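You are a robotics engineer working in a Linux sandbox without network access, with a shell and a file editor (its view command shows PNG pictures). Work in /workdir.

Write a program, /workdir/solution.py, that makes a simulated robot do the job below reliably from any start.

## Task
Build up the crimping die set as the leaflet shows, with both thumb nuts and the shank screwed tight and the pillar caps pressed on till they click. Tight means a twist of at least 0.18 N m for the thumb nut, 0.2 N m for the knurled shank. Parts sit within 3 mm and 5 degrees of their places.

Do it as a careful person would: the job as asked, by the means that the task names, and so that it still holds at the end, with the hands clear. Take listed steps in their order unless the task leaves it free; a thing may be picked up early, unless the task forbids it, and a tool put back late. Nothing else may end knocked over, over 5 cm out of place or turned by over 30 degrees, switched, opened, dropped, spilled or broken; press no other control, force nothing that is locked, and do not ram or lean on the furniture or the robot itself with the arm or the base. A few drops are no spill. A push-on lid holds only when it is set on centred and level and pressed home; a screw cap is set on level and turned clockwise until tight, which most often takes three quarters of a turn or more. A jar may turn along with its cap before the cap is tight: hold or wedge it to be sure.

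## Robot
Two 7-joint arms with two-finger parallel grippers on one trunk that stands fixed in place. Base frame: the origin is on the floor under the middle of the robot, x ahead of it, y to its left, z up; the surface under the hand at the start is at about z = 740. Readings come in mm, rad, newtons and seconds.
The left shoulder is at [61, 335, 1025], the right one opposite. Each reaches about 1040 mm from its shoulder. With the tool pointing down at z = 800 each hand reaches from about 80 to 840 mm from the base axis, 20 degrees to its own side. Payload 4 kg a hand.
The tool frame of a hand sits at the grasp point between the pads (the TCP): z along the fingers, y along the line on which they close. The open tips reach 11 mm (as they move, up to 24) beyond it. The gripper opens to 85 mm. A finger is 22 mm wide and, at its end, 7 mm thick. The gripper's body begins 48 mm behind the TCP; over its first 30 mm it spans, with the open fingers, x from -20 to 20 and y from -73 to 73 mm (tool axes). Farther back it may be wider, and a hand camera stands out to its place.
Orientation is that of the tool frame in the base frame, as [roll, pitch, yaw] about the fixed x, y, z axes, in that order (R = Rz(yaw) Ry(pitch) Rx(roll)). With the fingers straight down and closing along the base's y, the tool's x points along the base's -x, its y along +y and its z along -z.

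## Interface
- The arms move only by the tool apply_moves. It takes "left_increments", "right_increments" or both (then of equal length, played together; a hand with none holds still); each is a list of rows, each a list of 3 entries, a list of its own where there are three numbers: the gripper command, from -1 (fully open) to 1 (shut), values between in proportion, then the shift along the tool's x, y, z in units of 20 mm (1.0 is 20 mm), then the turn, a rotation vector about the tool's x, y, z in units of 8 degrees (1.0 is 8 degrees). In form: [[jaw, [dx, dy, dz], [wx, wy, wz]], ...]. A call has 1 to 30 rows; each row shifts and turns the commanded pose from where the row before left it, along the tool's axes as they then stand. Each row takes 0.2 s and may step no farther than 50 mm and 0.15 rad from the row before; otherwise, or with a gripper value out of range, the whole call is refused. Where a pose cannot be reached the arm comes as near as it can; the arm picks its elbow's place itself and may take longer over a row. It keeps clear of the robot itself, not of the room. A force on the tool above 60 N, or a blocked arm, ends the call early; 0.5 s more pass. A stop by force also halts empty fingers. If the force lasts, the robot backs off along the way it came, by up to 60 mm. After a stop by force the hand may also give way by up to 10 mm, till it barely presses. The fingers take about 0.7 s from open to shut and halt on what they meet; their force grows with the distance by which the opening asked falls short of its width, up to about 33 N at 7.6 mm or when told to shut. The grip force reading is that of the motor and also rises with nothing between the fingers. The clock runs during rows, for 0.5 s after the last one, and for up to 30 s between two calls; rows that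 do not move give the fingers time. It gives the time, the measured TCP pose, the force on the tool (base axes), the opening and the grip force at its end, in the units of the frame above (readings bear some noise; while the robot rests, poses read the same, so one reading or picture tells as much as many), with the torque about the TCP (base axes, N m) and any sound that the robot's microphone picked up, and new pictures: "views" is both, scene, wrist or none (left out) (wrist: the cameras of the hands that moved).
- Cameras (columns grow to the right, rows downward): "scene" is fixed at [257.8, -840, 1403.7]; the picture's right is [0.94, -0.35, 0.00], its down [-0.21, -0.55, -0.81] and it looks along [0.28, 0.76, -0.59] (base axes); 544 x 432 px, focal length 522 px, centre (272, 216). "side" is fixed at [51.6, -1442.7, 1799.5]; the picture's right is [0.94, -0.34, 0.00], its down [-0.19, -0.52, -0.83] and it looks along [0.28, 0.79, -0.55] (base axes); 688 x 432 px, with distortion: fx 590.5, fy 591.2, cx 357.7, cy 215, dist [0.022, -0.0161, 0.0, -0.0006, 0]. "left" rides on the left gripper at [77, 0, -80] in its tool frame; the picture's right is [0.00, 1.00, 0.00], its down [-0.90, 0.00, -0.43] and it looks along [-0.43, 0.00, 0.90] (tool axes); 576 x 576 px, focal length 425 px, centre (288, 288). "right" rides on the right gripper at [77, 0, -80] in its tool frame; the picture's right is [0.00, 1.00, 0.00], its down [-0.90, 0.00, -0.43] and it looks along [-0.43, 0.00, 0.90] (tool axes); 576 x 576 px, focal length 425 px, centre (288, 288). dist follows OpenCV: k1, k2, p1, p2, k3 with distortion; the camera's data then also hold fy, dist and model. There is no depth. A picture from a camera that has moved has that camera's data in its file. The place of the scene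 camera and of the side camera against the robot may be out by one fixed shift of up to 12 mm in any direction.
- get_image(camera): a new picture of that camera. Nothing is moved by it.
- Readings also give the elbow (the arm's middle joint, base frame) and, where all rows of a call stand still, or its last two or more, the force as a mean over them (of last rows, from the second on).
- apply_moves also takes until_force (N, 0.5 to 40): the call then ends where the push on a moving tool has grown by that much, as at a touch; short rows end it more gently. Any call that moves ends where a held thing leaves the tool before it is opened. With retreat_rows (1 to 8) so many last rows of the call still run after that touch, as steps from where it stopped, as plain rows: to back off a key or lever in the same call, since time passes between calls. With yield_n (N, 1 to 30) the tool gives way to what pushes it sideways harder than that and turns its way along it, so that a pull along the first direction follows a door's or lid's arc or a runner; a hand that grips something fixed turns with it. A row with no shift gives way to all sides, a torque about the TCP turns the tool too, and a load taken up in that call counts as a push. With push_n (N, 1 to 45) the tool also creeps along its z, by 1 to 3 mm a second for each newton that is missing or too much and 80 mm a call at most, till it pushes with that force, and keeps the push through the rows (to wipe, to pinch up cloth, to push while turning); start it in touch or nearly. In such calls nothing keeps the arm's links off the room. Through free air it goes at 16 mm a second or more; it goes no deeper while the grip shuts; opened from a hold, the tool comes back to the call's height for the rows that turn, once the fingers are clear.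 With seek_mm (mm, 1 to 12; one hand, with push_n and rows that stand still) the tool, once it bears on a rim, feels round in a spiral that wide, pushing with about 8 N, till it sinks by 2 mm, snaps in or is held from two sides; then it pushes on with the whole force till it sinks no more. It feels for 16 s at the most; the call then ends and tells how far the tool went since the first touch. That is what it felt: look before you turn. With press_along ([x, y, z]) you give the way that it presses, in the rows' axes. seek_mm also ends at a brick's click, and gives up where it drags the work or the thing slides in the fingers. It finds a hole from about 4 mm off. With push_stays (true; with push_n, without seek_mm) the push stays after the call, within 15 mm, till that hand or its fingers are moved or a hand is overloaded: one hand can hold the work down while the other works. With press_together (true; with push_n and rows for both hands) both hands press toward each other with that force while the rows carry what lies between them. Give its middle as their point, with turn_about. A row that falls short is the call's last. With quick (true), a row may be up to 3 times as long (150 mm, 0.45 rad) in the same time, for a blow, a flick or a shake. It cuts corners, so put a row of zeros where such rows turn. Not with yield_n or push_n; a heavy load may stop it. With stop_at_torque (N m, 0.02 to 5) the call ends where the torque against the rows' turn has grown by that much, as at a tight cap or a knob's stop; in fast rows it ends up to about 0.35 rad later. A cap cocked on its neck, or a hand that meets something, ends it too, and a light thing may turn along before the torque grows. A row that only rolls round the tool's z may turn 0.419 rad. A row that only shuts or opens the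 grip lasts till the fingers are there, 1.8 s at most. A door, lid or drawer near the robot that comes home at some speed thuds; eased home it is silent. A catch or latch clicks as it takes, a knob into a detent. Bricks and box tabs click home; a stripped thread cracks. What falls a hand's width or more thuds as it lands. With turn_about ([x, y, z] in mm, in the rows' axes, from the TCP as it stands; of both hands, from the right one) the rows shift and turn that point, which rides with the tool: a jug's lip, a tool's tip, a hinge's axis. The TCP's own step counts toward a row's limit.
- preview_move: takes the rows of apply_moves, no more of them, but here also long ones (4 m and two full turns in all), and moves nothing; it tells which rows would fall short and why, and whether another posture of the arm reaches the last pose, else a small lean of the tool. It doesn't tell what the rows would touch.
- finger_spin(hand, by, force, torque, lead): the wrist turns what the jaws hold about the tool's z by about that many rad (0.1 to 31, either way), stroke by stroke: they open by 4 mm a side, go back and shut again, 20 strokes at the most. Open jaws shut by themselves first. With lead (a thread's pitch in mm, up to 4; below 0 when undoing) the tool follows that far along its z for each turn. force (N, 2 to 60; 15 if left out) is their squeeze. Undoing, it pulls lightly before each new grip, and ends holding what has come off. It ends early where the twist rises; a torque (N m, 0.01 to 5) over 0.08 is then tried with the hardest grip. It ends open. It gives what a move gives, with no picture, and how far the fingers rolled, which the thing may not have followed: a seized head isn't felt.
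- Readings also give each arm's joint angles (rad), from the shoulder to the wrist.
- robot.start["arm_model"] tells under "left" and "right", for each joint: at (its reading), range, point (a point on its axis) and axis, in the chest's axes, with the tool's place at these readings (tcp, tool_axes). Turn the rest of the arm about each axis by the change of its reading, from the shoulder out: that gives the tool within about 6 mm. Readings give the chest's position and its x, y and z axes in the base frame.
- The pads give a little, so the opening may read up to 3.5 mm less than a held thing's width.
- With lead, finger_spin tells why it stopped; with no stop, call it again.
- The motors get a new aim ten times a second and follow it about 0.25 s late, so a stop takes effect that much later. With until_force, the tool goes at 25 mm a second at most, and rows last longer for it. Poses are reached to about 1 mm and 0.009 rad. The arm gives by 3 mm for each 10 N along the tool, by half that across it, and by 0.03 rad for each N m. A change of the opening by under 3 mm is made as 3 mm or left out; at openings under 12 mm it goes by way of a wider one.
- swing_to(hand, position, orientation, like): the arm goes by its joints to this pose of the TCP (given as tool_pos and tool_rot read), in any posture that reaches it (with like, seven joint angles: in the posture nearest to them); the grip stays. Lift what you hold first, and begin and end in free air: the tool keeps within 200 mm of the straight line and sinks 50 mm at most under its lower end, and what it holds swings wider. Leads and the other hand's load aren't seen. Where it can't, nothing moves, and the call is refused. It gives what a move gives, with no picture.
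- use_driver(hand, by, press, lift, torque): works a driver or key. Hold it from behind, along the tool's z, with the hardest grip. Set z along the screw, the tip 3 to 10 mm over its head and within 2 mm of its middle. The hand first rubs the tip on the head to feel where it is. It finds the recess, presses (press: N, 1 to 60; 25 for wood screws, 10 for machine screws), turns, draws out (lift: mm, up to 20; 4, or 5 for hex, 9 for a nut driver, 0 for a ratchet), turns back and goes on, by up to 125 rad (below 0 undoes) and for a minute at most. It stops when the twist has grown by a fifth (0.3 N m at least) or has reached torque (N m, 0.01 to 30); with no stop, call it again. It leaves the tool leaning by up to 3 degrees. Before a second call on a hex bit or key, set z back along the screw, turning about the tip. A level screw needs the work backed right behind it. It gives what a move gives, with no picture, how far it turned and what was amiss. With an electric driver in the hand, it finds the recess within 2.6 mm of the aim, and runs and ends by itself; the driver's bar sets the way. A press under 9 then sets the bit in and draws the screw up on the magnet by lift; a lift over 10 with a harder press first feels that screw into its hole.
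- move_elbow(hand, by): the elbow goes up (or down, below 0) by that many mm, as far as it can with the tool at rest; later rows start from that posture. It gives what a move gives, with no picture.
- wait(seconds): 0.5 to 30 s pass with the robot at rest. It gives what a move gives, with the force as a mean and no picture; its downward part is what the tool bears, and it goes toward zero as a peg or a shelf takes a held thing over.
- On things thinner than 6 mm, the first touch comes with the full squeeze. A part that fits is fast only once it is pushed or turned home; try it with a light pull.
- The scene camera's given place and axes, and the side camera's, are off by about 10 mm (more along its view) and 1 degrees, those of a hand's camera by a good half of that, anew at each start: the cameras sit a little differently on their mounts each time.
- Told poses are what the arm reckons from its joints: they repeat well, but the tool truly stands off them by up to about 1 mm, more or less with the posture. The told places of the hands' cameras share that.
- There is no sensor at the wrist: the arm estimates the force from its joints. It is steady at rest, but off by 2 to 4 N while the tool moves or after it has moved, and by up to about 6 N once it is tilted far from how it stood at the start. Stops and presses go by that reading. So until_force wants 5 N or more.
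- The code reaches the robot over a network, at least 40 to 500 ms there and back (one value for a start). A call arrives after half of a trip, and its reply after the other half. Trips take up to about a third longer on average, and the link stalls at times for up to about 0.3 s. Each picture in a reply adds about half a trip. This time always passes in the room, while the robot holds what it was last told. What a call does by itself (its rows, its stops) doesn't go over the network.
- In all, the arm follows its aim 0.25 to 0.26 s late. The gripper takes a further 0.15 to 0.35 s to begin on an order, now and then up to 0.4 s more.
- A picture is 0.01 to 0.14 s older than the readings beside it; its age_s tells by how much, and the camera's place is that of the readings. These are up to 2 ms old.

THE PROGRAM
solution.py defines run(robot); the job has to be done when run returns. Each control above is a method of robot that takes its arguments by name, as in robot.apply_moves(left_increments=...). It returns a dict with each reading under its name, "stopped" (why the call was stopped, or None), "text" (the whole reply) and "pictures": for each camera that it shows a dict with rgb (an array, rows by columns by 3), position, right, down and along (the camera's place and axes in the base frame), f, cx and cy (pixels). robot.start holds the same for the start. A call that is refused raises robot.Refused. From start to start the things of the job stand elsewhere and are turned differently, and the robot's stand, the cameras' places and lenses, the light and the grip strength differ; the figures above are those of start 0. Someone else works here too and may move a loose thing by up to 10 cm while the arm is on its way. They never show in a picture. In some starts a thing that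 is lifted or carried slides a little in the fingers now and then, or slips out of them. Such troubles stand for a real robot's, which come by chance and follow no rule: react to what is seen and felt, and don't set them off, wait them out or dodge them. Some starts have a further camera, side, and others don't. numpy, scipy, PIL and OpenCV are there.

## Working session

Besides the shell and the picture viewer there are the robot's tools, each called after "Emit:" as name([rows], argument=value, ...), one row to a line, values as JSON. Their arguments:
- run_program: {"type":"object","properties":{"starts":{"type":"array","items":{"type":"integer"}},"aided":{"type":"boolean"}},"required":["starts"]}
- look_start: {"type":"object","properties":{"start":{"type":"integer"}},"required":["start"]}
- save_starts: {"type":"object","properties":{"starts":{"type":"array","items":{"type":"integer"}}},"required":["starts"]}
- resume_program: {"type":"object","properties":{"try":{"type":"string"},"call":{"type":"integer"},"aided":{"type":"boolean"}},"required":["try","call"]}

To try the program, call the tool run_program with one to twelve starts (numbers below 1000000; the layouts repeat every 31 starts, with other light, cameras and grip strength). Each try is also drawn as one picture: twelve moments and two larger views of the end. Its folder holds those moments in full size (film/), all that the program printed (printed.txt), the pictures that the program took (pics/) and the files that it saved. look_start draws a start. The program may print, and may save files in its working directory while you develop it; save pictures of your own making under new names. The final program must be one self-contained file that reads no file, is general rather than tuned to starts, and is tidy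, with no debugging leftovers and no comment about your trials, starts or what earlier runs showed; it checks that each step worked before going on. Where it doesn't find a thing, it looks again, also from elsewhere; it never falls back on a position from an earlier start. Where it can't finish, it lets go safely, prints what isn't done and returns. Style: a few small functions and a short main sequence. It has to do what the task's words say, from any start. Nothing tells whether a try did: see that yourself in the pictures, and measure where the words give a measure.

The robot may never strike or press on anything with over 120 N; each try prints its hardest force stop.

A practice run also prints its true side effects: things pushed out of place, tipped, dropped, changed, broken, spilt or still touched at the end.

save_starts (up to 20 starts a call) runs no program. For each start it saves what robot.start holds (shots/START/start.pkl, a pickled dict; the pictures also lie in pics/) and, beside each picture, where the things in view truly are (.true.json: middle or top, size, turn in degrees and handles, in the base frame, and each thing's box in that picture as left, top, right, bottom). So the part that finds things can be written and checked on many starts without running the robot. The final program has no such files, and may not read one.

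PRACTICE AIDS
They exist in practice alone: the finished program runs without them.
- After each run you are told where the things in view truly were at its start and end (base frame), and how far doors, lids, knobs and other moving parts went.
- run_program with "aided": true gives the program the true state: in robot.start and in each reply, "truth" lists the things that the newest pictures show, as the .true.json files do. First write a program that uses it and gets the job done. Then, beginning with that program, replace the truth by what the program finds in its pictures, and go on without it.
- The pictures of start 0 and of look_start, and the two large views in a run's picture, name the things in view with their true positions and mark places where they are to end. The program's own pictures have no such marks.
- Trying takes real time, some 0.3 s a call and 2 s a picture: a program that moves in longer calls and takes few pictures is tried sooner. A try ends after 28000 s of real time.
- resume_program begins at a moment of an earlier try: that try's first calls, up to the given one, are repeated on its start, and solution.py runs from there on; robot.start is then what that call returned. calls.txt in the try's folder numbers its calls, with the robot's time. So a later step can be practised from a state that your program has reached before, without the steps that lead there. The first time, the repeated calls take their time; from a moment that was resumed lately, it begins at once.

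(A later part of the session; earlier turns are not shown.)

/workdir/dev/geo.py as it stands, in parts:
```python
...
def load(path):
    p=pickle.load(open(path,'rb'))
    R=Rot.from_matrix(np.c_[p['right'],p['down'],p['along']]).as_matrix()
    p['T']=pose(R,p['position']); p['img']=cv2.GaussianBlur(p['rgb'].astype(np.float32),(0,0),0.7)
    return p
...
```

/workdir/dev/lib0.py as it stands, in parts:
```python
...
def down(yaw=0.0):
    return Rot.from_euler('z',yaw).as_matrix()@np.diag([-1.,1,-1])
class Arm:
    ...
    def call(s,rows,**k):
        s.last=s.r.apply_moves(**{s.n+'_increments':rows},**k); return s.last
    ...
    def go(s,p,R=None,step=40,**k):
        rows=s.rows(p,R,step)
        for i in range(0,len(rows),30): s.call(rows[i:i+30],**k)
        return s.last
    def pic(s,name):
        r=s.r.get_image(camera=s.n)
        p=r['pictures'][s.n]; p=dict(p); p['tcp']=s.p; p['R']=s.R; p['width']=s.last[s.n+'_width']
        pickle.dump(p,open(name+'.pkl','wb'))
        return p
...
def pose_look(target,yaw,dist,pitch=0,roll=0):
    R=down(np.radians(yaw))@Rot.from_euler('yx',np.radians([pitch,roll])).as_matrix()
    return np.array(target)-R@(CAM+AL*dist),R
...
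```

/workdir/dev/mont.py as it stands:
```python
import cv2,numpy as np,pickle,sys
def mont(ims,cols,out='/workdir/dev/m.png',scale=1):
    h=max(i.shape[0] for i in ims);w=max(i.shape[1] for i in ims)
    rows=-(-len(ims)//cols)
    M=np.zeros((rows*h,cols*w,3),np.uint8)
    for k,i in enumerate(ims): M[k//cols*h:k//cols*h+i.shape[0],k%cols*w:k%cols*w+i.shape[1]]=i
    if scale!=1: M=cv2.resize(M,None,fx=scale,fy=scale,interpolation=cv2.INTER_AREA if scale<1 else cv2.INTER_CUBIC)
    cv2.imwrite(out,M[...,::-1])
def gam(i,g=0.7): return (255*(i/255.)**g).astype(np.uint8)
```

View /workdir/dev/m.png

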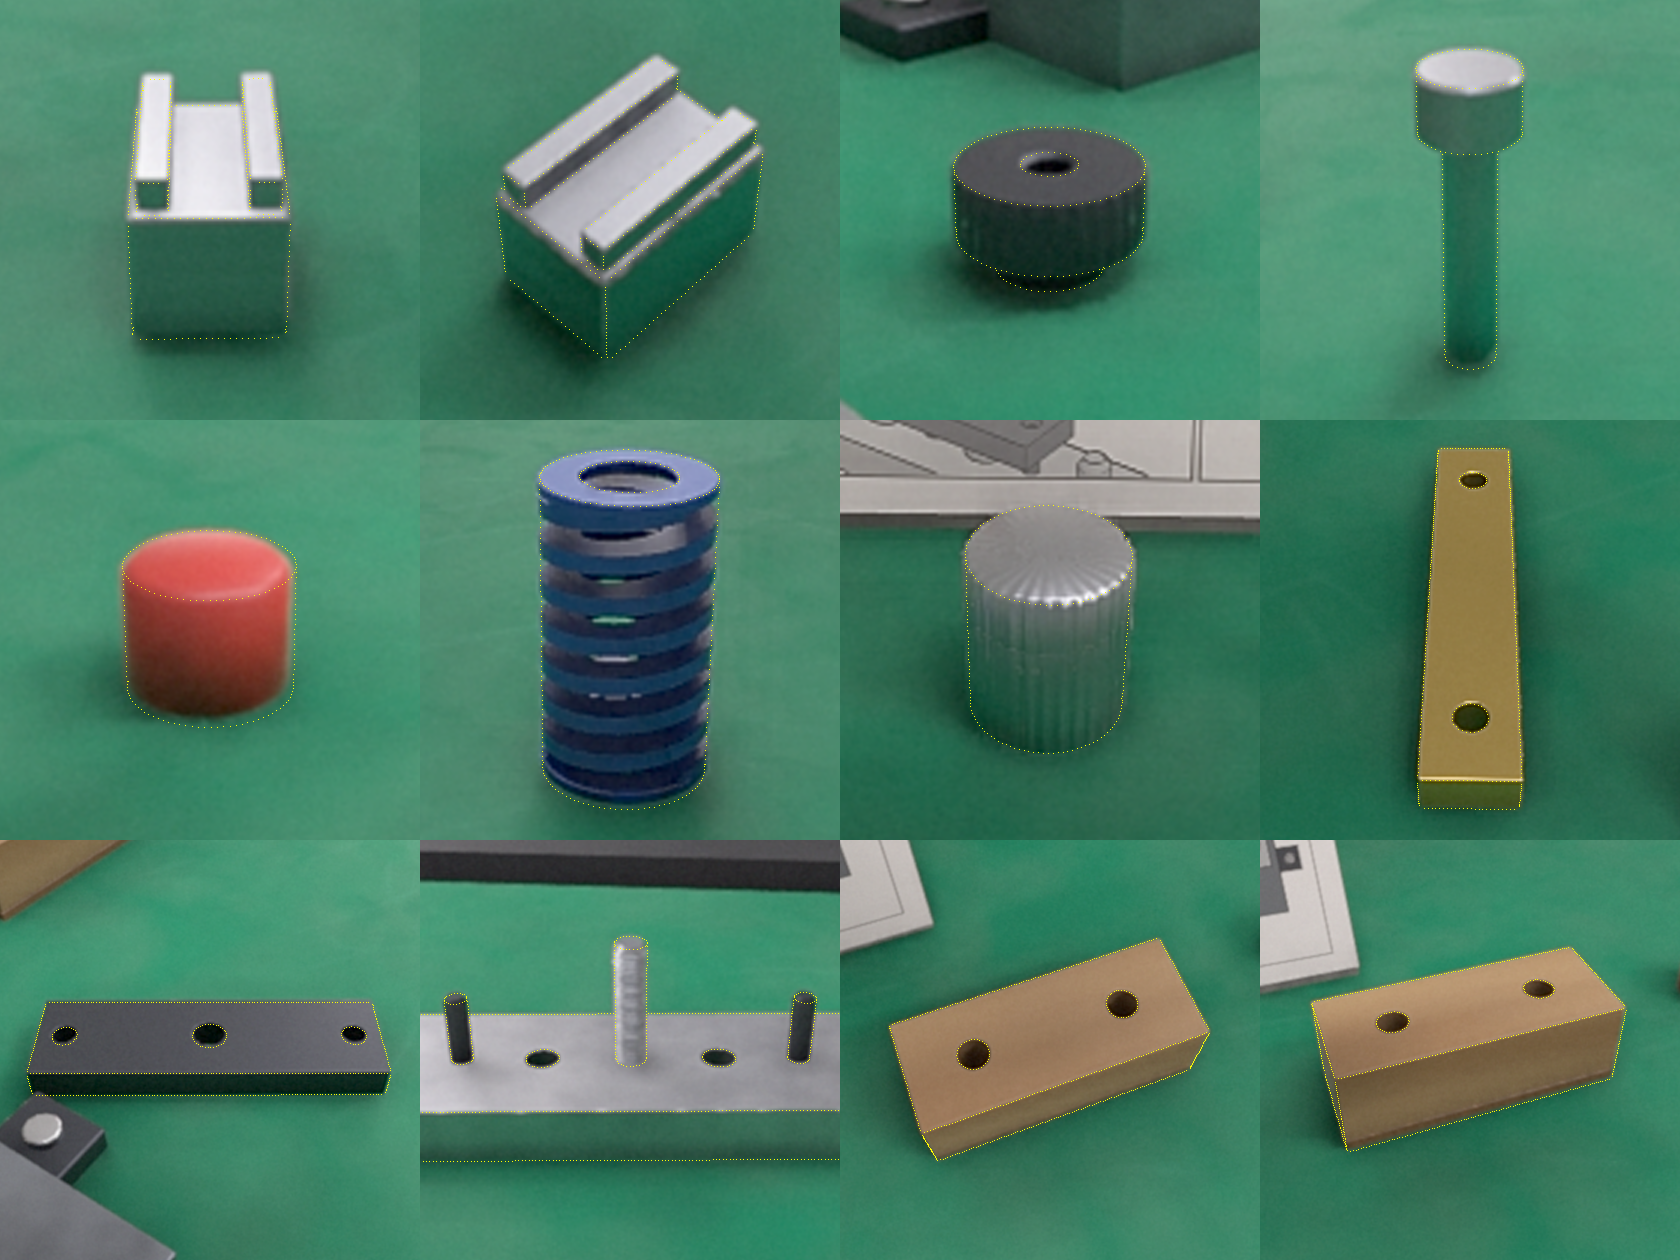

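```bash
cd /workdir && cat dev/lib0.py > solution.py; cat >> solution.py <<'E'
def run(robot):
    R=Arm(robot,'right'); L=Arm(robot,'left')
    Z=[0,0,0]
    def rep(t,p,Rr): print(t,np.round(R.p-p,1),np.round(np.degrees(Rot.from_matrix(R.R@Rr.T).as_rotvec()),2),R.last['right_force'],R.last['right_torque'],R.last['right_width'],R.last['right_grip_force'],R.last['stopped'],R.last['clock'])
    Rr=down(-np.pi/2)
    for p in ([617,-99,900],[560,-60,880],[450,-170,850]):
        p=np.array(p,float)
        R.go(p,Rr); rep('go',p,Rr)
        for i in range(2): R.call([[-1,Z,Z]]); rep('zero',p,Rr)
        R.last=robot.wait(seconds=0.5); rep('wait',p,Rr)
        for i in range(5): R.go(p,Rr); rep('corr',p,Rr)
        for i in range(3):
            p=p-[0,0,5]; R.call([[-1,[0,0,.25],Z]]); rep('down',p,Rr)
        for i in range(4):
            p=p+[0.3,0,0]; R.call([[-1,[0,.015,0],Z]]); rep('tiny',p,Rr)
    r=robot.get_image(camera='right'); print({k:v for k,v in r.items() if k!='pictures'})
    r=robot.preview_move(right_increments=[[-1,[0,5,0],Z],[-1,[0,20,0],Z]]); print(r)
    r=robot.preview_move(right_increments=[[-1,[0,1,0],[0,0,-25]]]); print(r)
    r=robot.preview_move(right_increments=[[-1,[0,1,0],[0,0,5]]]); print(r)
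    L.go([450,60,930],down(-np.pi/2+2*np.pi*0)@Rot.from_euler('y',0).as_matrix()) if 0 else None
    for j in (-.5,0,.3,.6,1):
        R.jaw=j; R.call([[j,Z,Z]]); rep(f'jaw{j}',p,Rr); R.pic(f'jaw{j}')
    p=np.array([450,-170,775.]); R.go(p,Rr); rep('low',p,Rr)
    for st,f in((2,6),(1,6),(5,8)):
        R.call([[1,[0,0,st/20],Z]]*int(20/st),until_force=f); rep('touch',p,Rr); print(R.last['text'][:300])
        R.call([[1,Z,Z]]*2); rep('zero',p,Rr)
        R.call([[1,Z,Z]]*2); rep('zero',p,Rr)
        R.go(p,Rr); rep('up',p,Rr)
    R.go(p-[0,0,8],Rr)
    R.call([[1,Z,Z]]*5,push_n=10); rep('push',p,Rr); print(R.last['text'])
    R.call([[1,Z,Z]]*2); rep('zero',p,Rr)
    R.call([[1,Z,Z]]*2,push_n=10,seek_mm=3); rep('seek',p,Rr); print({k:v for k,v in R.last.items() if not k.startswith(('left','right'))})
    R.jaw=.3
    R.go([450,-120,900],down(0));
    for y in (90,180,270): L.go([450,200,1000],down(np.radians(y)))
    L.go(*pose_look([440,-120,970],270,380,-55)); L.pic('grip0')
    R.go([450,-120,900],down(-np.pi/2)); R.pic('self1'); L.pic('grip1')
    R.go([450,-120,900],down(0)); R.pic('self0'); L.pic('grip0')
E
```

```text
(no output)
```

Emit:
run_program(starts=[0])

```text
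start 0: the program ran to its end; ended at 109 s after 91 calls; force stops 0; side effects: none; picture: runs/005_start0/film.png
truly, at the start (base frame, mm): brass strip guide middle [682.0, 213.0, 745.0], turned 34.0 degrees; punch plate middle [349.0, -336.0, 763.0], turned -85.0 degrees; backing plate middle [601.0, -258.0, 745.0], turned 33.0 degrees; grooved anvil middle [462.0, -83.0, 751.0], turned -41.0 degrees; blue die spring middle [393.0, 166.0, 762.0], turned 107.0 degrees; curling punch middle [741.0, -21.0, 763.0], turned 37.0 degrees; grooved anvil middle [488.0, 109.0, 751.0], turned -89.0 degrees; blue die spring middle [664.0, 133.0, 762.0], turned 46.0 degrees; curling punch middle [508.0, -233.0, 763.0], turned 78.0 degrees; thumb nut middle [526.0, 46.0, 747.0], turned -179.0 degrees; red pillar cap middle [733.0, -424.0, 749.0], turned 164.0 degrees; thumb nut middle [599.0, 87.0, 747.0], turned 149.0 degrees; red pillar cap middle [666.0, -496.0, 749.0], turned 20.0 degrees; knurled shank middle [745.0, 41.0, 756.0], turned -154.0 degrees
truly, at the end (base frame, mm): brass strip guide middle [682.0, 213.0, 745.0], turned 34.0 degrees; punch plate middle [349.0, -336.0, 763.0], turned -85.0 degrees; backing plate middle [601.0, -258.0, 745.0], turned 33.0 degrees; grooved anvil middle [462.0, -83.0, 751.0], turned -41.0 degrees; blue die spring middle [393.0, 166.0, 762.0], turned 107.0 degrees; curling punch middle [741.0, -21.0, 763.0], turned 37.0 degrees; grooved anvil middle [488.0, 109.0, 751.0], turned -89.0 degrees; blue die spring middle [664.0, 133.0, 762.0], turned 46.0 degrees; curling punch middle [508.0, -233.0, 763.0], turned 78.0 degrees; thumb nut middle [526.0, 46.0, 747.0], turned -179.0 degrees; red pillar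 cap middle [733.0, -424.0, 749.0], turned 164.0 degrees; thumb nut middle [599.0, 87.0, 747.0], turned 149.0 degrees; red pillar cap middle [666.0, -496.0, 749.0], turned 20.0 degrees; knurled shank middle [745.0, 41.0, 756.0], turned -154.0 degrees; crimping die set leaflet middle [888.0, -90.0, 873.0], turned -91.0 degrees
.0 24.5 None 64.8
zero [ -0.1   0.6 -11.1] [0.11 0.26 0.41] [-1.6, -0.9, -0.5] [0.01, -0.32, 0.01] 0.0 24.5 None 65.8
up [-0.3  0.2 -0.3] [-0.11 -0.21 -0.1 ] [-1.3, -0.7, -2.6] [-0.14, 0.05, -0.08] 0.0 24.1 None 66.6
push [  0.5  -0.4 -11.1] [ 0.    0.21 -0.1 ] [-2.1, -1.0, 10.4] [-0.26, 0.17, 0.02] 0.0 24.2 None 68.9
clock: 68.9
left_tool_pos: [432.2, 157.1, 1123.2]
left_tool_rot: [-3.141, 0.0, -3.14]
left_force: [0.6, 0.0, -1.0]
left_mean force: [0.55, -0.01, -0.94]
left_torque: [-0.1, 0.06, 0.13]
left_width: 85.1
left_grip_force: 0.0
left_joint angles: [0.106, 0.262, -0.449, 1.333, 0.113, 1.571, 2.599]
left_elbow: [166.0, 325.2, 1432.0]
right_tool_pos: [450.5, -170.4, 763.9]
right_tool_rot: [-3.138, 0.0, 1.569]
right_force: [-2.1, -1.0, 10.4]
right_mean force: [-1.93, -0.93, 8.71]
right_torque: [-0.26, 0.17, 0.02]
right_width: 0.0
right_grip_force: 24.2
right_joint angles: [0.19, 0.723, -0.283, 1.929, 0.361, 0.543, 0.853]
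right_elbow: [332.9, -282.8, 1341.9]
right joints allow a turn about the tool's z of: [5.236, -2.967]
chest position: [-0.1, -0.2, 1024.8]
chest axes: [[1.0, 0.0, 0.0002], [0.0, 1.0, 0.0], [-0.0002, 0.0, 1.0]]
zero [  0.5  -0.4 -11.1] [ 0.    0.21 -0.1 ] [-2.1, -1.1, 10.4] [-0.23, 0.16, 0.03] 0.0 24.3 None 69.9
seek [  0.    6.7 -11. ] [-0.    0.49  0.41] [-6.5, -0.8, 5.7] [-0.15, -0.18, 0.1] 0.0 24.2 None 86.7
{'stopped': None, 'text': "clock: 86.7\nleft_tool_pos: [432.2, 157.0, 1123.2]\nleft_tool_rot: [-3.141, 0.0, -3.14]\nleft_force: [0.5, 0.2, -1.1]\nleft_mean force: [0.59, 0.06, -0.98]\nleft_torque: [-0.06, 0.03, 0.08]\nleft_width: 85.1\nleft_grip_force: 0.1\nleft_joint angles: [0.106, 0.262, -0.449, 1.333, 0.113, 1.571, 2.599]\nleft_elbow: [166.0, 325.2, 1432.0]\nright_tool_pos: [450.0, -163.3, 764.0]\nright_tool_rot: [-3.133, 0.0, 1.578]\nright_force: [-6.5, -0.8, 5.7]\nright_mean force: [-2.5, -1.45, 6.65]\nright_torque: [-0.15, -0.18, 0.1]\nright_width: 0.0\nright_grip_force: 24.2\nright_joint angles: [0.201, 0.728, -0.29, 1.915, 0.361, 0.557, 0.846]\nright_elbow: [334.0, -279.9, 1339.9]\nright joints allow a turn about the tool's z of: [5.236, -2.967]\nthe right tool went since the first touch: [-0.5, 7.0, 0.0]\nchest position: [-0.1, -0.2, 1024.8]\nchest axes: [[1.0, 0.0, 0.0002], [0.0, 1.0, 0.0], [-0.0002, 0.0, 1.0]]", 'clock': 86.7, 'the right tool went since the first touch': [-0.5, 7.0, 0.0], 'chest position': [-0.1, -0.2, 1024.8], 'chest axes': [[1.0, 0.0, 0.0002], [0.0, 1.0, 0.0], [-0.0002, 0.0, 1.0]], 'pictures': {}}
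```

```bash
cd /workdir; D=$(ls -d runs/* | tail -1); echo $D; grep -v '^left_\|^chest' $D/printed.txt | cut -c1-700
```

```text
runs/005_start0
go [ 0.3  0.2 -0.5] [-0.17 -0.09 -0.1 ] [-1.0, 0.2, -0.6] [-0.1, 0.01, -0.07] 85.1 0.1 None 3.2
zero [-0.2  0.1 -0.1] [-0.17 -0.21  0.01] [-1.0, -0.3, -0.5] [-0.04, 0.04, -0.08] 85.1 0.0 None 4.0
zero [-0.1  0.1 -0.1] [-0.17 -0.21  0.01] [-1.0, -0.5, -0.4] [-0.01, 0.05, -0.08] 85.1 0.1 None 4.8
wait [-0.2  0.1 -0.2] [-0.17 -0.21  0.01] [-1.0, -0.5, -0.5] [0.01, 0.04, -0.07] 85.1 0.1 None 5.8
corr [ 0.  -0.1 -0.1] [-0.    0.32  0.01] [-1.2, -1.3, -1.1] [0.04, -0.02, 0.0] 85.1 0.1 None 6.6
corr [ 0.1 -0.2  0.8] [ 0.23 -0.32  0.01] [-0.9, 0.2, -1.8] [-0.28, -0.08, -0.08] 85.1 0.0 None 7.4
corr [ 0.1  0.1 -1. ] [-0.    0.38  0.01] [-0.8, -0.8, -1.0] [-0.03, 0.0, -0.05] 85.1 0.0 None 8.2
corr [0.  0.  0.5] [-0.17 -0.21  0.01] [-0.1, -0.4, -1.8] [-0.08, 0.16, -0.02] 85.1 0.1 None 9.0
corr [ 0.1 -0.1  0.5] [-0.17 -0.21  0.01] [-0.2, -0.4, -1.8] [-0.08, 0.14, -0.02] 85.1 0.1 None 9.8
down [0.3 0.  0.1] [-0.    0.21  0.01] [-0.8, 0.1, -0.6] [-0.13, -0.07, 0.0] 85.1 0.1 None 10.6
down [0.  0.  0.2] [-0.    0.21  0.01] [-0.5, -0.4, 0.0] [-0.06, 0.07, -0.1] 85.1 0.1 None 11.3
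down [0.6 0.2 0.1] [-0.    0.21  0.01] [-1.5, -1.5, -0.2] [0.29, -0.2, 0.0] 85.1 0.0 None 12.2
tiny [0.1 0.2 0.1] [-0.    0.21  0.01] [-1.4, -1.5, 0.0] [0.3, -0.19, 0.01] 85.1 0.1 None 12.9
tiny [-0.2  0.2  0.2] [-0.    0.21  0.01] [-1.5, -1.6, -0.1] [0.3, -0.21, 0.0] 85.1 0.0 None 13.7
tiny [ 0.  -0.3  0.2] [-0.    0.21  0.01] [-1.6, -0.8, -0.9] [0.07, -0.24, -0.01] 85.1 0.0 None 14.5
tiny [-0.2 -0.2  0.2] [-0.    0.21  0.01] [-1.6, -0.9, -1.2] [0.06, -0.25, -0.02] 85.1 0.0 None 15.3
go [ 0.3 -0.3 -0.4] [ 0.23 -0.49 -0.16] [-0.8, -0.7, -1.0] [-0.23, -0.34, -0.05] 85.1 0.2 None 16.3
zero [ 0.3  0.  -0.2] [ 0.29 -0.32 -0.1 ] [-0.8, -0.5, -1.6] [-0.11, -0.13, -0.07] 85.1 0.0 None 17.1
zero [ 0.3 -0.1 -0.2] [ 0.29 -0.32 -0.1 ] [-0.8, -0.7, -1.5] [-0.07, -0.13, -0.07] 85.1 0.1 None 17.8
wait [ 0.3 -0.1 -0.2] [ 0.29 -0.32 -0.1 ] [-0.7, -0.7, -1.5] [-0.07, -0.14, -0.06] 85.1 0.1 None 18.9
corr [ 0.3  0.5 -0.4] [-0.11 -0.21 -0.1 ] [-1.3, -0.8, -0.8] [-0.09, -0.06, -0.19] 85.1 0.0 None 19.7
corr [-0.4  0.2 -0.1] [ 0.    0.32 -0.1 ] [-0.7, -0.7, -1.0] [0.11, 0.0, 0.03] 85.1 0.1 None 20.5
corr [0.6 0.  0.4] [ 0.11  0.32 -0.1 ] [-1.8, -0.4, -1.2] [0.01, -0.04, -0.02] 85.1 0.1 None 21.3
corr [-0.4  0.2  0.1] [-0.11 -0.21  0.41] [-0.1, -0.9, -1.1] [-0.13, 0.13, -0.17] 85.1 0.1 None 22.1
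corr [-0.4  0.3  0. ] [-0.11 -0.09 -0.1 ] [-0.8, -0.1, -2.0] [-0.2, -0.02, -0.03] 85.1 0.1 None 22.9
down [-0.4 -0.7 -0.4] [-0.23 -0.09 -0.1 ] [-0.7, 0.5, -0.9] [-0.25, 0.18, 0.02] 85.1 0.1 None 23.7
down [-0.1 -0.3  0.5] [-0.11 -0.21 -0.1 ] [-0.3, 0.1, 0.2] [-0.32, 0.27, 0.09] 85.1 0.1 None 24.4
down [-0.3 -0.4 -0.5] [-0.23 -0.09 -0.1 ] [-1.8, -0.1, 0.1] [-0.08, -0.22, -0.03] 85.1 0.2 None 25.2
tiny [-0.4 -0.3  0. ] [-0.11 -0.21 -0.1 ] [-2.0, -0.2, 0.0] [-0.08, -0.25, -0.03] 85.1 0.0 None 26.0
tiny [-0.7 -0.3  0. ] [-0.11 -0.21 -0.1 ] [-1.9, -0.5, 0.2] [-0.03, -0.25, -0.03] 85.1 0.1 None 26.8
tiny [ 0.  -0.5 -0.2] [-0.11 -0.21 -0.1 ] [-1.2, -0.3, -0.8] [-0.14, -0.1, 0.01] 85.1 0.2 None 27.6
tiny [-0.4 -0.5 -0.3] [-0.11 -0.21 -0.1 ] [-1.3, -0.3, -0.8] [-0.13, -0.12, 0.0] 85.1 0.1 None 28.4
go [0.1 0.6 0.4] [ 0.    0.09 -0.1 ] [-2.0, 0.0, -1.2] [-0.22, -0.07, 0.0] 85.1 0.1 None 30.5
zero [0.  0.5 0.4] [ 0.    0.21 -0.1 ] [-2.0, -0.1, -1.3] [-0.22, -0.07, 0.0] 85.1 0.0 None 32.1
zero [0.  0.5 0.4] [ 0.    0.21 -0.1 ] [-2.0, 0.0, -1.3] [-0.22, -0.06, 0.01] 85.1 0.0 None 32.9
wait [0.  0.5 0.4] [ 0.    0.21 -0.1 ] [-2.1, 0.0, -1.3] [-0.22, -0.09, 0.02] 85.1 0.2 None 34.0
corr [-0.2 -0.1  0.4] [ 0.    0.21 -0.1 ] [-1.9, -0.7, -1.4] [-0.1, -0.16, -0.09] 85.1 0.0 None 34.8
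corr [ 0.  -0.2 -0.6] [-0.06 -0.38 -0.1 ] [-1.3, -0.5, -0.8] [0.12, -0.07, -0.06] 85.1 0.1 None 35.6
corr [ 0.3 -0.3  0.3] [0.11 0.09 0.41] [-0.2, -0.3, -1.5] [-0.01, 0.17, 0.0] 85.1 0.1 None 36.4
corr [ 0.  -0.1 -0.6] [ 0.11  0.09 -0.1 ] [-0.5, -1.1, -1.1] [-0.02, 0.07, -0.01] 85.1 0.0 None 37.1
corr [ 0.4 -0.1  0.6] [ 0.11  0.09 -0.1 ] [-1.8, -0.3, -1.5] [-0.09, -0.2, 0.05] 85.1 0.0 None 37.9
down [ 0.1 -0.2 -0.3] [ 0.    0.09 -0.1 ] [-1.3, -0.2, 0.0] [0.0, -0.12, -0.06] 85.1 0.1 None 38.7
down [-0.3  0.4  0.3] [ 0.11  0.09 -0.1 ] [-0.7, -0.2, 0.1] [-0.28, 0.14, -0.03] 85.1 0.0 None 39.5
down [-0.2  0.2  0.5] [ 0.11  0.09 -0.1 ] [-1.7, 1.1, -0.5] [-0.3, -0.12, 0.14] 85.1 0.1 None 40.3
tiny [-0.5  0.3  0.7] [ 0.11  0.09 -0.1 ] [-1.6, 1.1, -0.6] [-0.3, -0.1, 0.13] 85.1 0.0 None 41.1
tiny [0.2 0.  0.7] [ 0.11  0.09 -0.1 ] [-1.2, 0.0, -2.1] [-0.4, -0.1, 0.09] 85.1 0.1 None 41.9
tiny [-0.1  0.1  0.7] [ 0.11  0.09 -0.1 ] [-1.1, 0.1, -1.8] [-0.41, -0.09, 0.08] 85.1 0.1 None 42.6
tiny [-0.4  0.1  0.7] [ 0.11  0.09 -0.1 ] [-1.1, 0.2, -2.0] [-0.43, -0.1, 0.08] 85.1 0.2 None 43.5
{'stopped': None, 'text': 'taken', 'taken': ''}
{'stopped': None, 'text': 'right hand would fall short: row 2 (row 2: joint 4 at its end (1 is at the shoulder); short by 182.0 mm and 0.0 rad; no clear posture reaches the last pose from here)', 'right hand would fall short': 'row 2 (row 2: joint 4 at its end (1 is at the shoulder); short by 182.0 mm and 0.0 rad; no clear posture reaches the last pose from here)', 'pictures': {}}
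{'stopped': None, 'text': 'right hand would fall short: row 1 (row 1: joint 6, 7 at its end (1 is at the shoulder); short by 3.0 mm and 0.454 rad; another posture of the arm reaches the last pose)', 'right hand would fall short': 'row 1 (row 1: joint 6, 7 at its end (1 is at the shoulder); short by 3.0 mm and 0.454 rad; another posture of the arm reaches the last pose)', 'pictures': {}}
{'stopped': None, 'text': 'every row is in reach', 'every row is in reach': '', 'pictures': {}}
jaw-0.5 [-0.4  0.1  0.7] [ 0.11  0.09 -0.1 ] [-1.2, 0.2, -2.0] [-0.42, -0.09, 0.08] 64.4 0.1 None 45.2
jaw0 [-0.4  0.1  0.7] [ 0.11  0.09 -0.1 ] [-1.1, 0.1, -2.0] [-0.42, -0.08, 0.07] 42.2 0.0 None 46.5
jaw0.3 [-0.4  0.1  0.7] [ 0.11  0.09 -0.1 ] [-1.2, 0.3, -2.0] [-0.43, -0.12, 0.08] 30.4 0.0 None 47.7
jaw0.6 [-0.4  0.1  0.7] [ 0.11  0.09 -0.1 ] [-1.3, 0.3, -1.8] [-0.42, -0.14, 0.08] 17.2 0.1 None 49.0
jaw1 [-0.4  0.1  0.7] [ 0.11  0.09 -0.1 ] [-1.1, 0.3, -1.9] [-0.43, -0.1, 0.08] 0.0 24.2 None 50.5
low [ 0.3  0.  -0.2] [-0.11 -0.21 -0.1 ] [-0.9, -0.2, -1.6] [-0.11, -0.02, -0.07] 0.0 24.5 None 51.6
touch [  0.4  -0.1 -11.1] [-0.11 -0.21 -0.1 ] [-1.0, -0.4, 0.4] [0.07, -0.04, 0.2] 0.0 24.5 stopped in row 7 (right hand): the force on the tool changed by as much as was asked; the commanded pose now lies on the row's line, as far along as the tool got 53.7
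clock: 53.7
right_too
zero [  0.4  -0.1 -11.1] [-0.11 -0.21 -0.1 ] [-1.1, -0.2, -0.2] [0.06, -0.06, 0.2] 0.0 24.5 None 54.7
zero [  0.5  -0.1 -11.1] [-0.11 -0.21 -0.1 ] [-1.1, -0.3, -0.1] [0.08, -0.06, 0.19] 0.0 24.4 None 55.7
up [-0.3 -0.2  0.3] [-0.11 -0.21 -0.1 ] [-0.8, -0.8, -1.9] [-0.1, 0.07, -0.16] 0.0 24.5 None 56.4
touch [  0.   -0.2 -11.1] [-0.11 -0.21 -0.1 ] [-1.9, -0.1, 0.5] [-0.13, -0.05, 0.1] 0.0 24.4 stopped in row 13 (right hand): the force on the tool changed by as much as was asked; the commanded pose now lies on the row's line, as far along as the tool got 59.6
clock: 59.6
right_tool
zero [  0.   -0.1 -11.1] [-0.11 -0.21 -0.1 ] [-1.9, 0.0, 0.3] [-0.16, -0.03, 0.09] 0.0 24.8 None 60.6
zero [  0.   -0.1 -11.1] [-0.11 -0.21 -0.1 ] [-2.0, 0.0, 0.4] [-0.13, -0.03, 0.1] 0.0 24.5 None 61.6
up [0.  0.  0.2] [0.11 0.26 0.41] [-1.6, -1.0, -3.0] [-0.17, -0.1, -0.13] 0.0 24.5 None 62.4
touch [ -1.    0.1 -10.8] [-0.    0.26  0.41] [-0.1, -0.3, 0.7] [-0.17, 0.25, 0.03] 0.0 24.6 stopped in row 4 (right hand): the force on the tool changed by as much as was asked; the commanded pose now lies on the row's line, as far along as the tool got 63.8
clock: 63.8
right_too
zero [ -0.1   0.6 -11.1] [-0.    0.26  0.41] [-1.2, -0.6, -0.2] [-0.02, -0.28, 0.0] 0.0 24.5 None 64.8
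zero [ -0.1   0.6 -11.1] [0.11 0.26 0.41] [-1.6, -0.9, -0.5] [0.01, -0.32, 0.01] 0.0 24.5 None 65.8
up [-0.3  0.2 -0.3] [-0.11 -0.21 -0.1 ] [-1.3, -0.7, -2.6] [-0.14, 0.05, -0.08] 0.0 24.1 None 66.6
push [  0.5  -0.4 -11.1] [ 0.    0.21 -0.1 ] [-2.1, -1.0, 10.4] [-0.26, 0.17, 0.02] 0.0 24.2 None 68.9
clock: 68.9
right_tool_pos: [450.5, -170.4, 763.9]
right_tool_rot: [-3.138, 0.0, 1.569]
right_force: [-2.1, -1.0, 10.4]
right_mean force: [-1.93, -0.93, 8.71]
right_torque: [-0.26, 0.17, 0.02]
right_width: 0.0
right_grip_force: 24.2
right_joint angles: [0.19, 0.723, -0.283, 1.929, 0.361, 0.543, 0.853]
right_elbow: [332.9, -282.8, 1341.9]
right joints allow a turn about the tool's z of: [5.236, -2.967]
zero [  0.5  -0.4 -11.1] [ 0.    0.21 -0.1 ] [-2.1, -1.1, 10.4] [-0.23, 0.16, 0.03] 0.0 24.3 None 69.9
seek [  0.    6.7 -11. ] [-0.    0.49  0.41] [-6.5, -0.8, 5.7] [-0.15, -0.18, 0.1] 0.0 24.2 None 86.7
{'stopped': None, 'text': "clock: 86.7\nleft_tool_pos: [432.2, 157.0, 1123.2]\nleft_tool_rot: [-3.141, 0.0, -3.14]\nleft_force: [0.5, 0.2, -1.1]\nleft_mean force: [0.59, 0.06, -0.98]\nleft_torque: [-0.06, 0.03, 0.08]\nleft_width: 85.1\nleft_grip_force: 0.1\nleft_joint angles: [0.106, 0.262, -0.449, 1.333, 0.113, 1.571, 2.599]\nleft_elbow: [166.0, 325.2, 1432.0]\nright_tool_pos: [450.0, -163.3, 764.0]\nright_tool_rot: [-3.133, 0.0, 1.578]\nright_force: [-6.5, -0.8, 5.7]\nright_mean force: [-2.5, -1.45, 6.65]\nright_torque: [-0.15, -0.18, 0.1]\nright_width: 0.0\nright_grip_force: 24.2\nright_joint angles: [0.201, 0.728, -0.29, 1.915, 0.361, 0.557, 0.846]\nright_elbow: [334.0, -279.9, 1339.9]\n
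```

```bash
cd /workdir/dev; python3 -c "
from mont import *
L=lambda n: gam(pickle.load(open(f'../runs/005_start0/{n}.pkl','rb'))['rgb'][::-1,::-1],0.55)
mont([L(n) for n in 'grip0 grip1 jaw-0.5 jaw0 jaw0.3 jaw0.6'.split()],3)
"
```

```text
(no output)
```

View /workdir/dev/m.png

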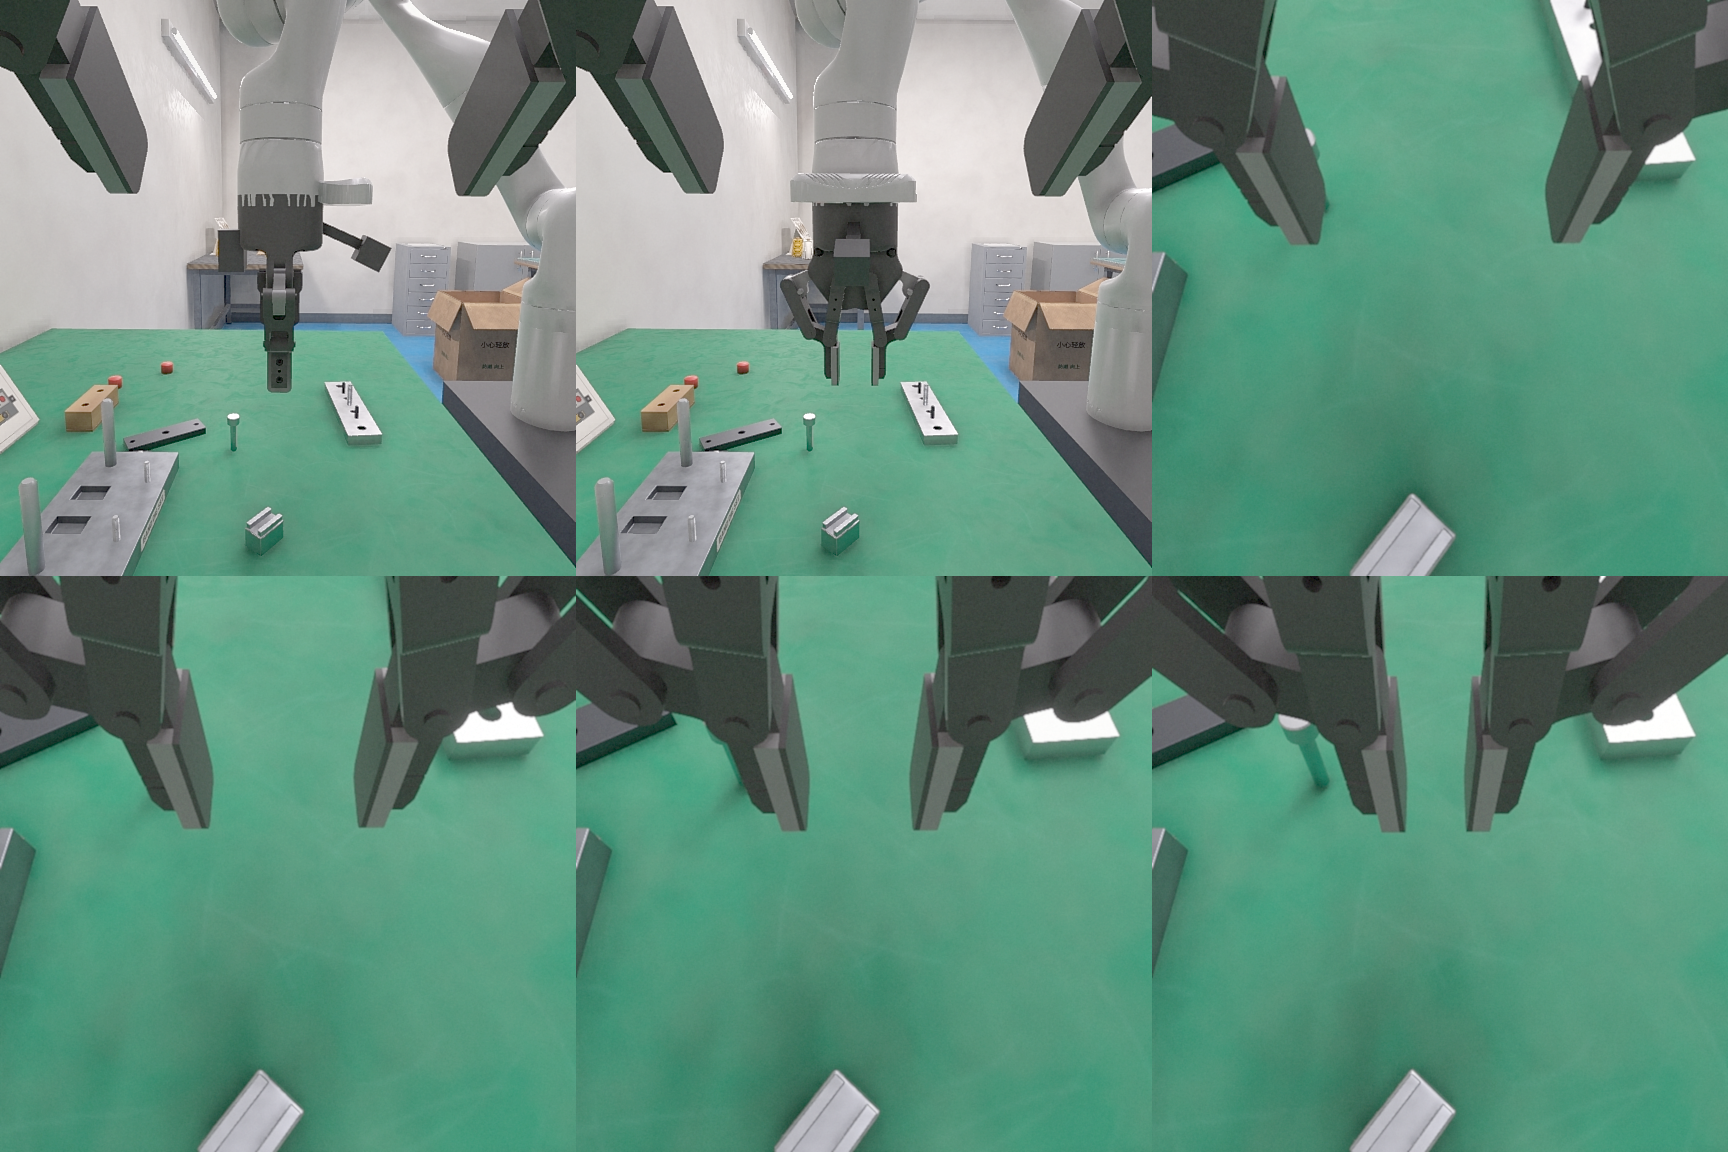

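```bash
cd /workdir/dev; python3 -c "
from mont import *
ims=[]
for s in range(1,31,2):
    d=pickle.load(open(f'../shots/{s}/start.pkl','rb'))
    ims+=[d['pictures'][c]['rgb'][::-1,::-1] for c in ('left','right')]
mont(ims,6,scale=0.55)
for s in range(31):
    d=pickle.load(open(f'../shots/{s}/start.pkl','rb'))
    o=[]
    for c in ('left','right'):
        im=d['pictures'][c]['rgb'].astype(np.float32)
        o.append((np.median(im[:300].reshape(-1,3),0).tolist(), round(float(np.median(abs(im-cv2.GaussianBlur(im,(0,0),1.5))[:300])*1.48),1)))
    print(s,o)
"
```

```text
0 [([29.0, 95.0, 65.0], 1.1), ([35.0, 110.0, 77.0], 1.2)]
1 [([29.0, 98.0, 67.0], 0.8), ([33.0, 108.0, 74.0], 1.6)]
2 [([33.0, 108.0, 75.0], 2.0), ([44.0, 127.0, 87.0], 1.4)]
3 [([41.0, 122.0, 78.0], 1.0), ([47.0, 145.0, 99.0], 1.7)]
4 [([31.0, 100.0, 71.0], 1.0), ([40.0, 120.0, 83.0], 1.6)]
5 [([39.0, 130.0, 92.0], 1.0), ([37.0, 114.0, 80.0], 1.9)]
6 [([40.0, 122.0, 83.0], 0.7), ([44.0, 131.0, 88.0], 1.8)]
7 [([40.0, 130.0, 94.0], 2.2), ([45.0, 132.0, 93.0], 1.2)]
8 [([39.0, 113.0, 76.0], 2.2), ([50.0, 149.0, 106.0], 0.8)]
9 [([36.0, 118.0, 84.0], 1.7), ([42.0, 126.0, 91.0], 1.3)]
10 [([31.0, 104.0, 78.0], 0.8), ([36.0, 117.0, 84.0], 2.3)]
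11 [([32.0, 114.0, 82.0], 1.2), ([40.0, 131.0, 93.0], 1.0)]
12 [([41.0, 128.0, 88.0], 0.8), ([40.0, 126.0, 86.0], 0.7)]
13 [([31.0, 111.0, 78.0], 1.1), ([47.0, 149.0, 104.0], 0.9)]
14 [([32.0, 105.0, 76.0], 1.8), ([36.0, 115.0, 84.0], 1.7)]
15 [([33.0, 105.0, 72.0], 1.7), ([39.0, 118.0, 84.0], 1.0)]
16 [([38.0, 114.0, 81.0], 1.1), ([38.0, 115.0, 82.0], 1.3)]
17 [([29.0, 93.0, 62.0], 1.0), ([43.0, 129.0, 89.0], 1.7)]
18 [([29.0, 99.0, 71.0], 1.9), ([38.0, 116.0, 89.0], 1.0)]
19 [([34.0, 110.0, 76.0], 1.8), ([34.0, 105.0, 75.0], 1.1)]
20 [([27.0, 95.0, 68.0], 0.9), ([32.0, 102.0, 73.0], 0.8)]
21 [([29.0, 97.0, 65.0], 0.7), ([33.0, 110.0, 75.0], 2.3)]
22 [([35.0, 109.0, 72.0], 2.1), ([41.0, 126.0, 84.0], 1.0)]
23 [([34.0, 111.0, 75.0], 2.2), ([34.0, 104.0, 69.0], 1.0)]
24 [([34.0, 111.0, 73.0], 1.0), ([46.0, 141.0, 96.0], 1.6)]
25 [([37.0, 114.0, 75.0], 1.4), ([46.0, 140.0, 92.0], 1.8)]
26 [([36.0, 112.0, 76.0], 2.0), ([39.0, 123.0, 87.0], 1.2)]
27 [([35.0, 105.0, 71.0], 1.5), ([42.0, 117.0, 82.0], 0.9)]
28 [([25.0, 90.0, 62.0], 1.5), ([35.0, 115.0, 80.0], 0.7)]
29 [([28.0, 92.0, 58.0], 1.9), ([30.0, 98.0, 66.0], 1.6)]
30 [([27.0, 91.0, 63.0], 0.8), ([28.0, 93.0, 65.0], 1.1)]
```

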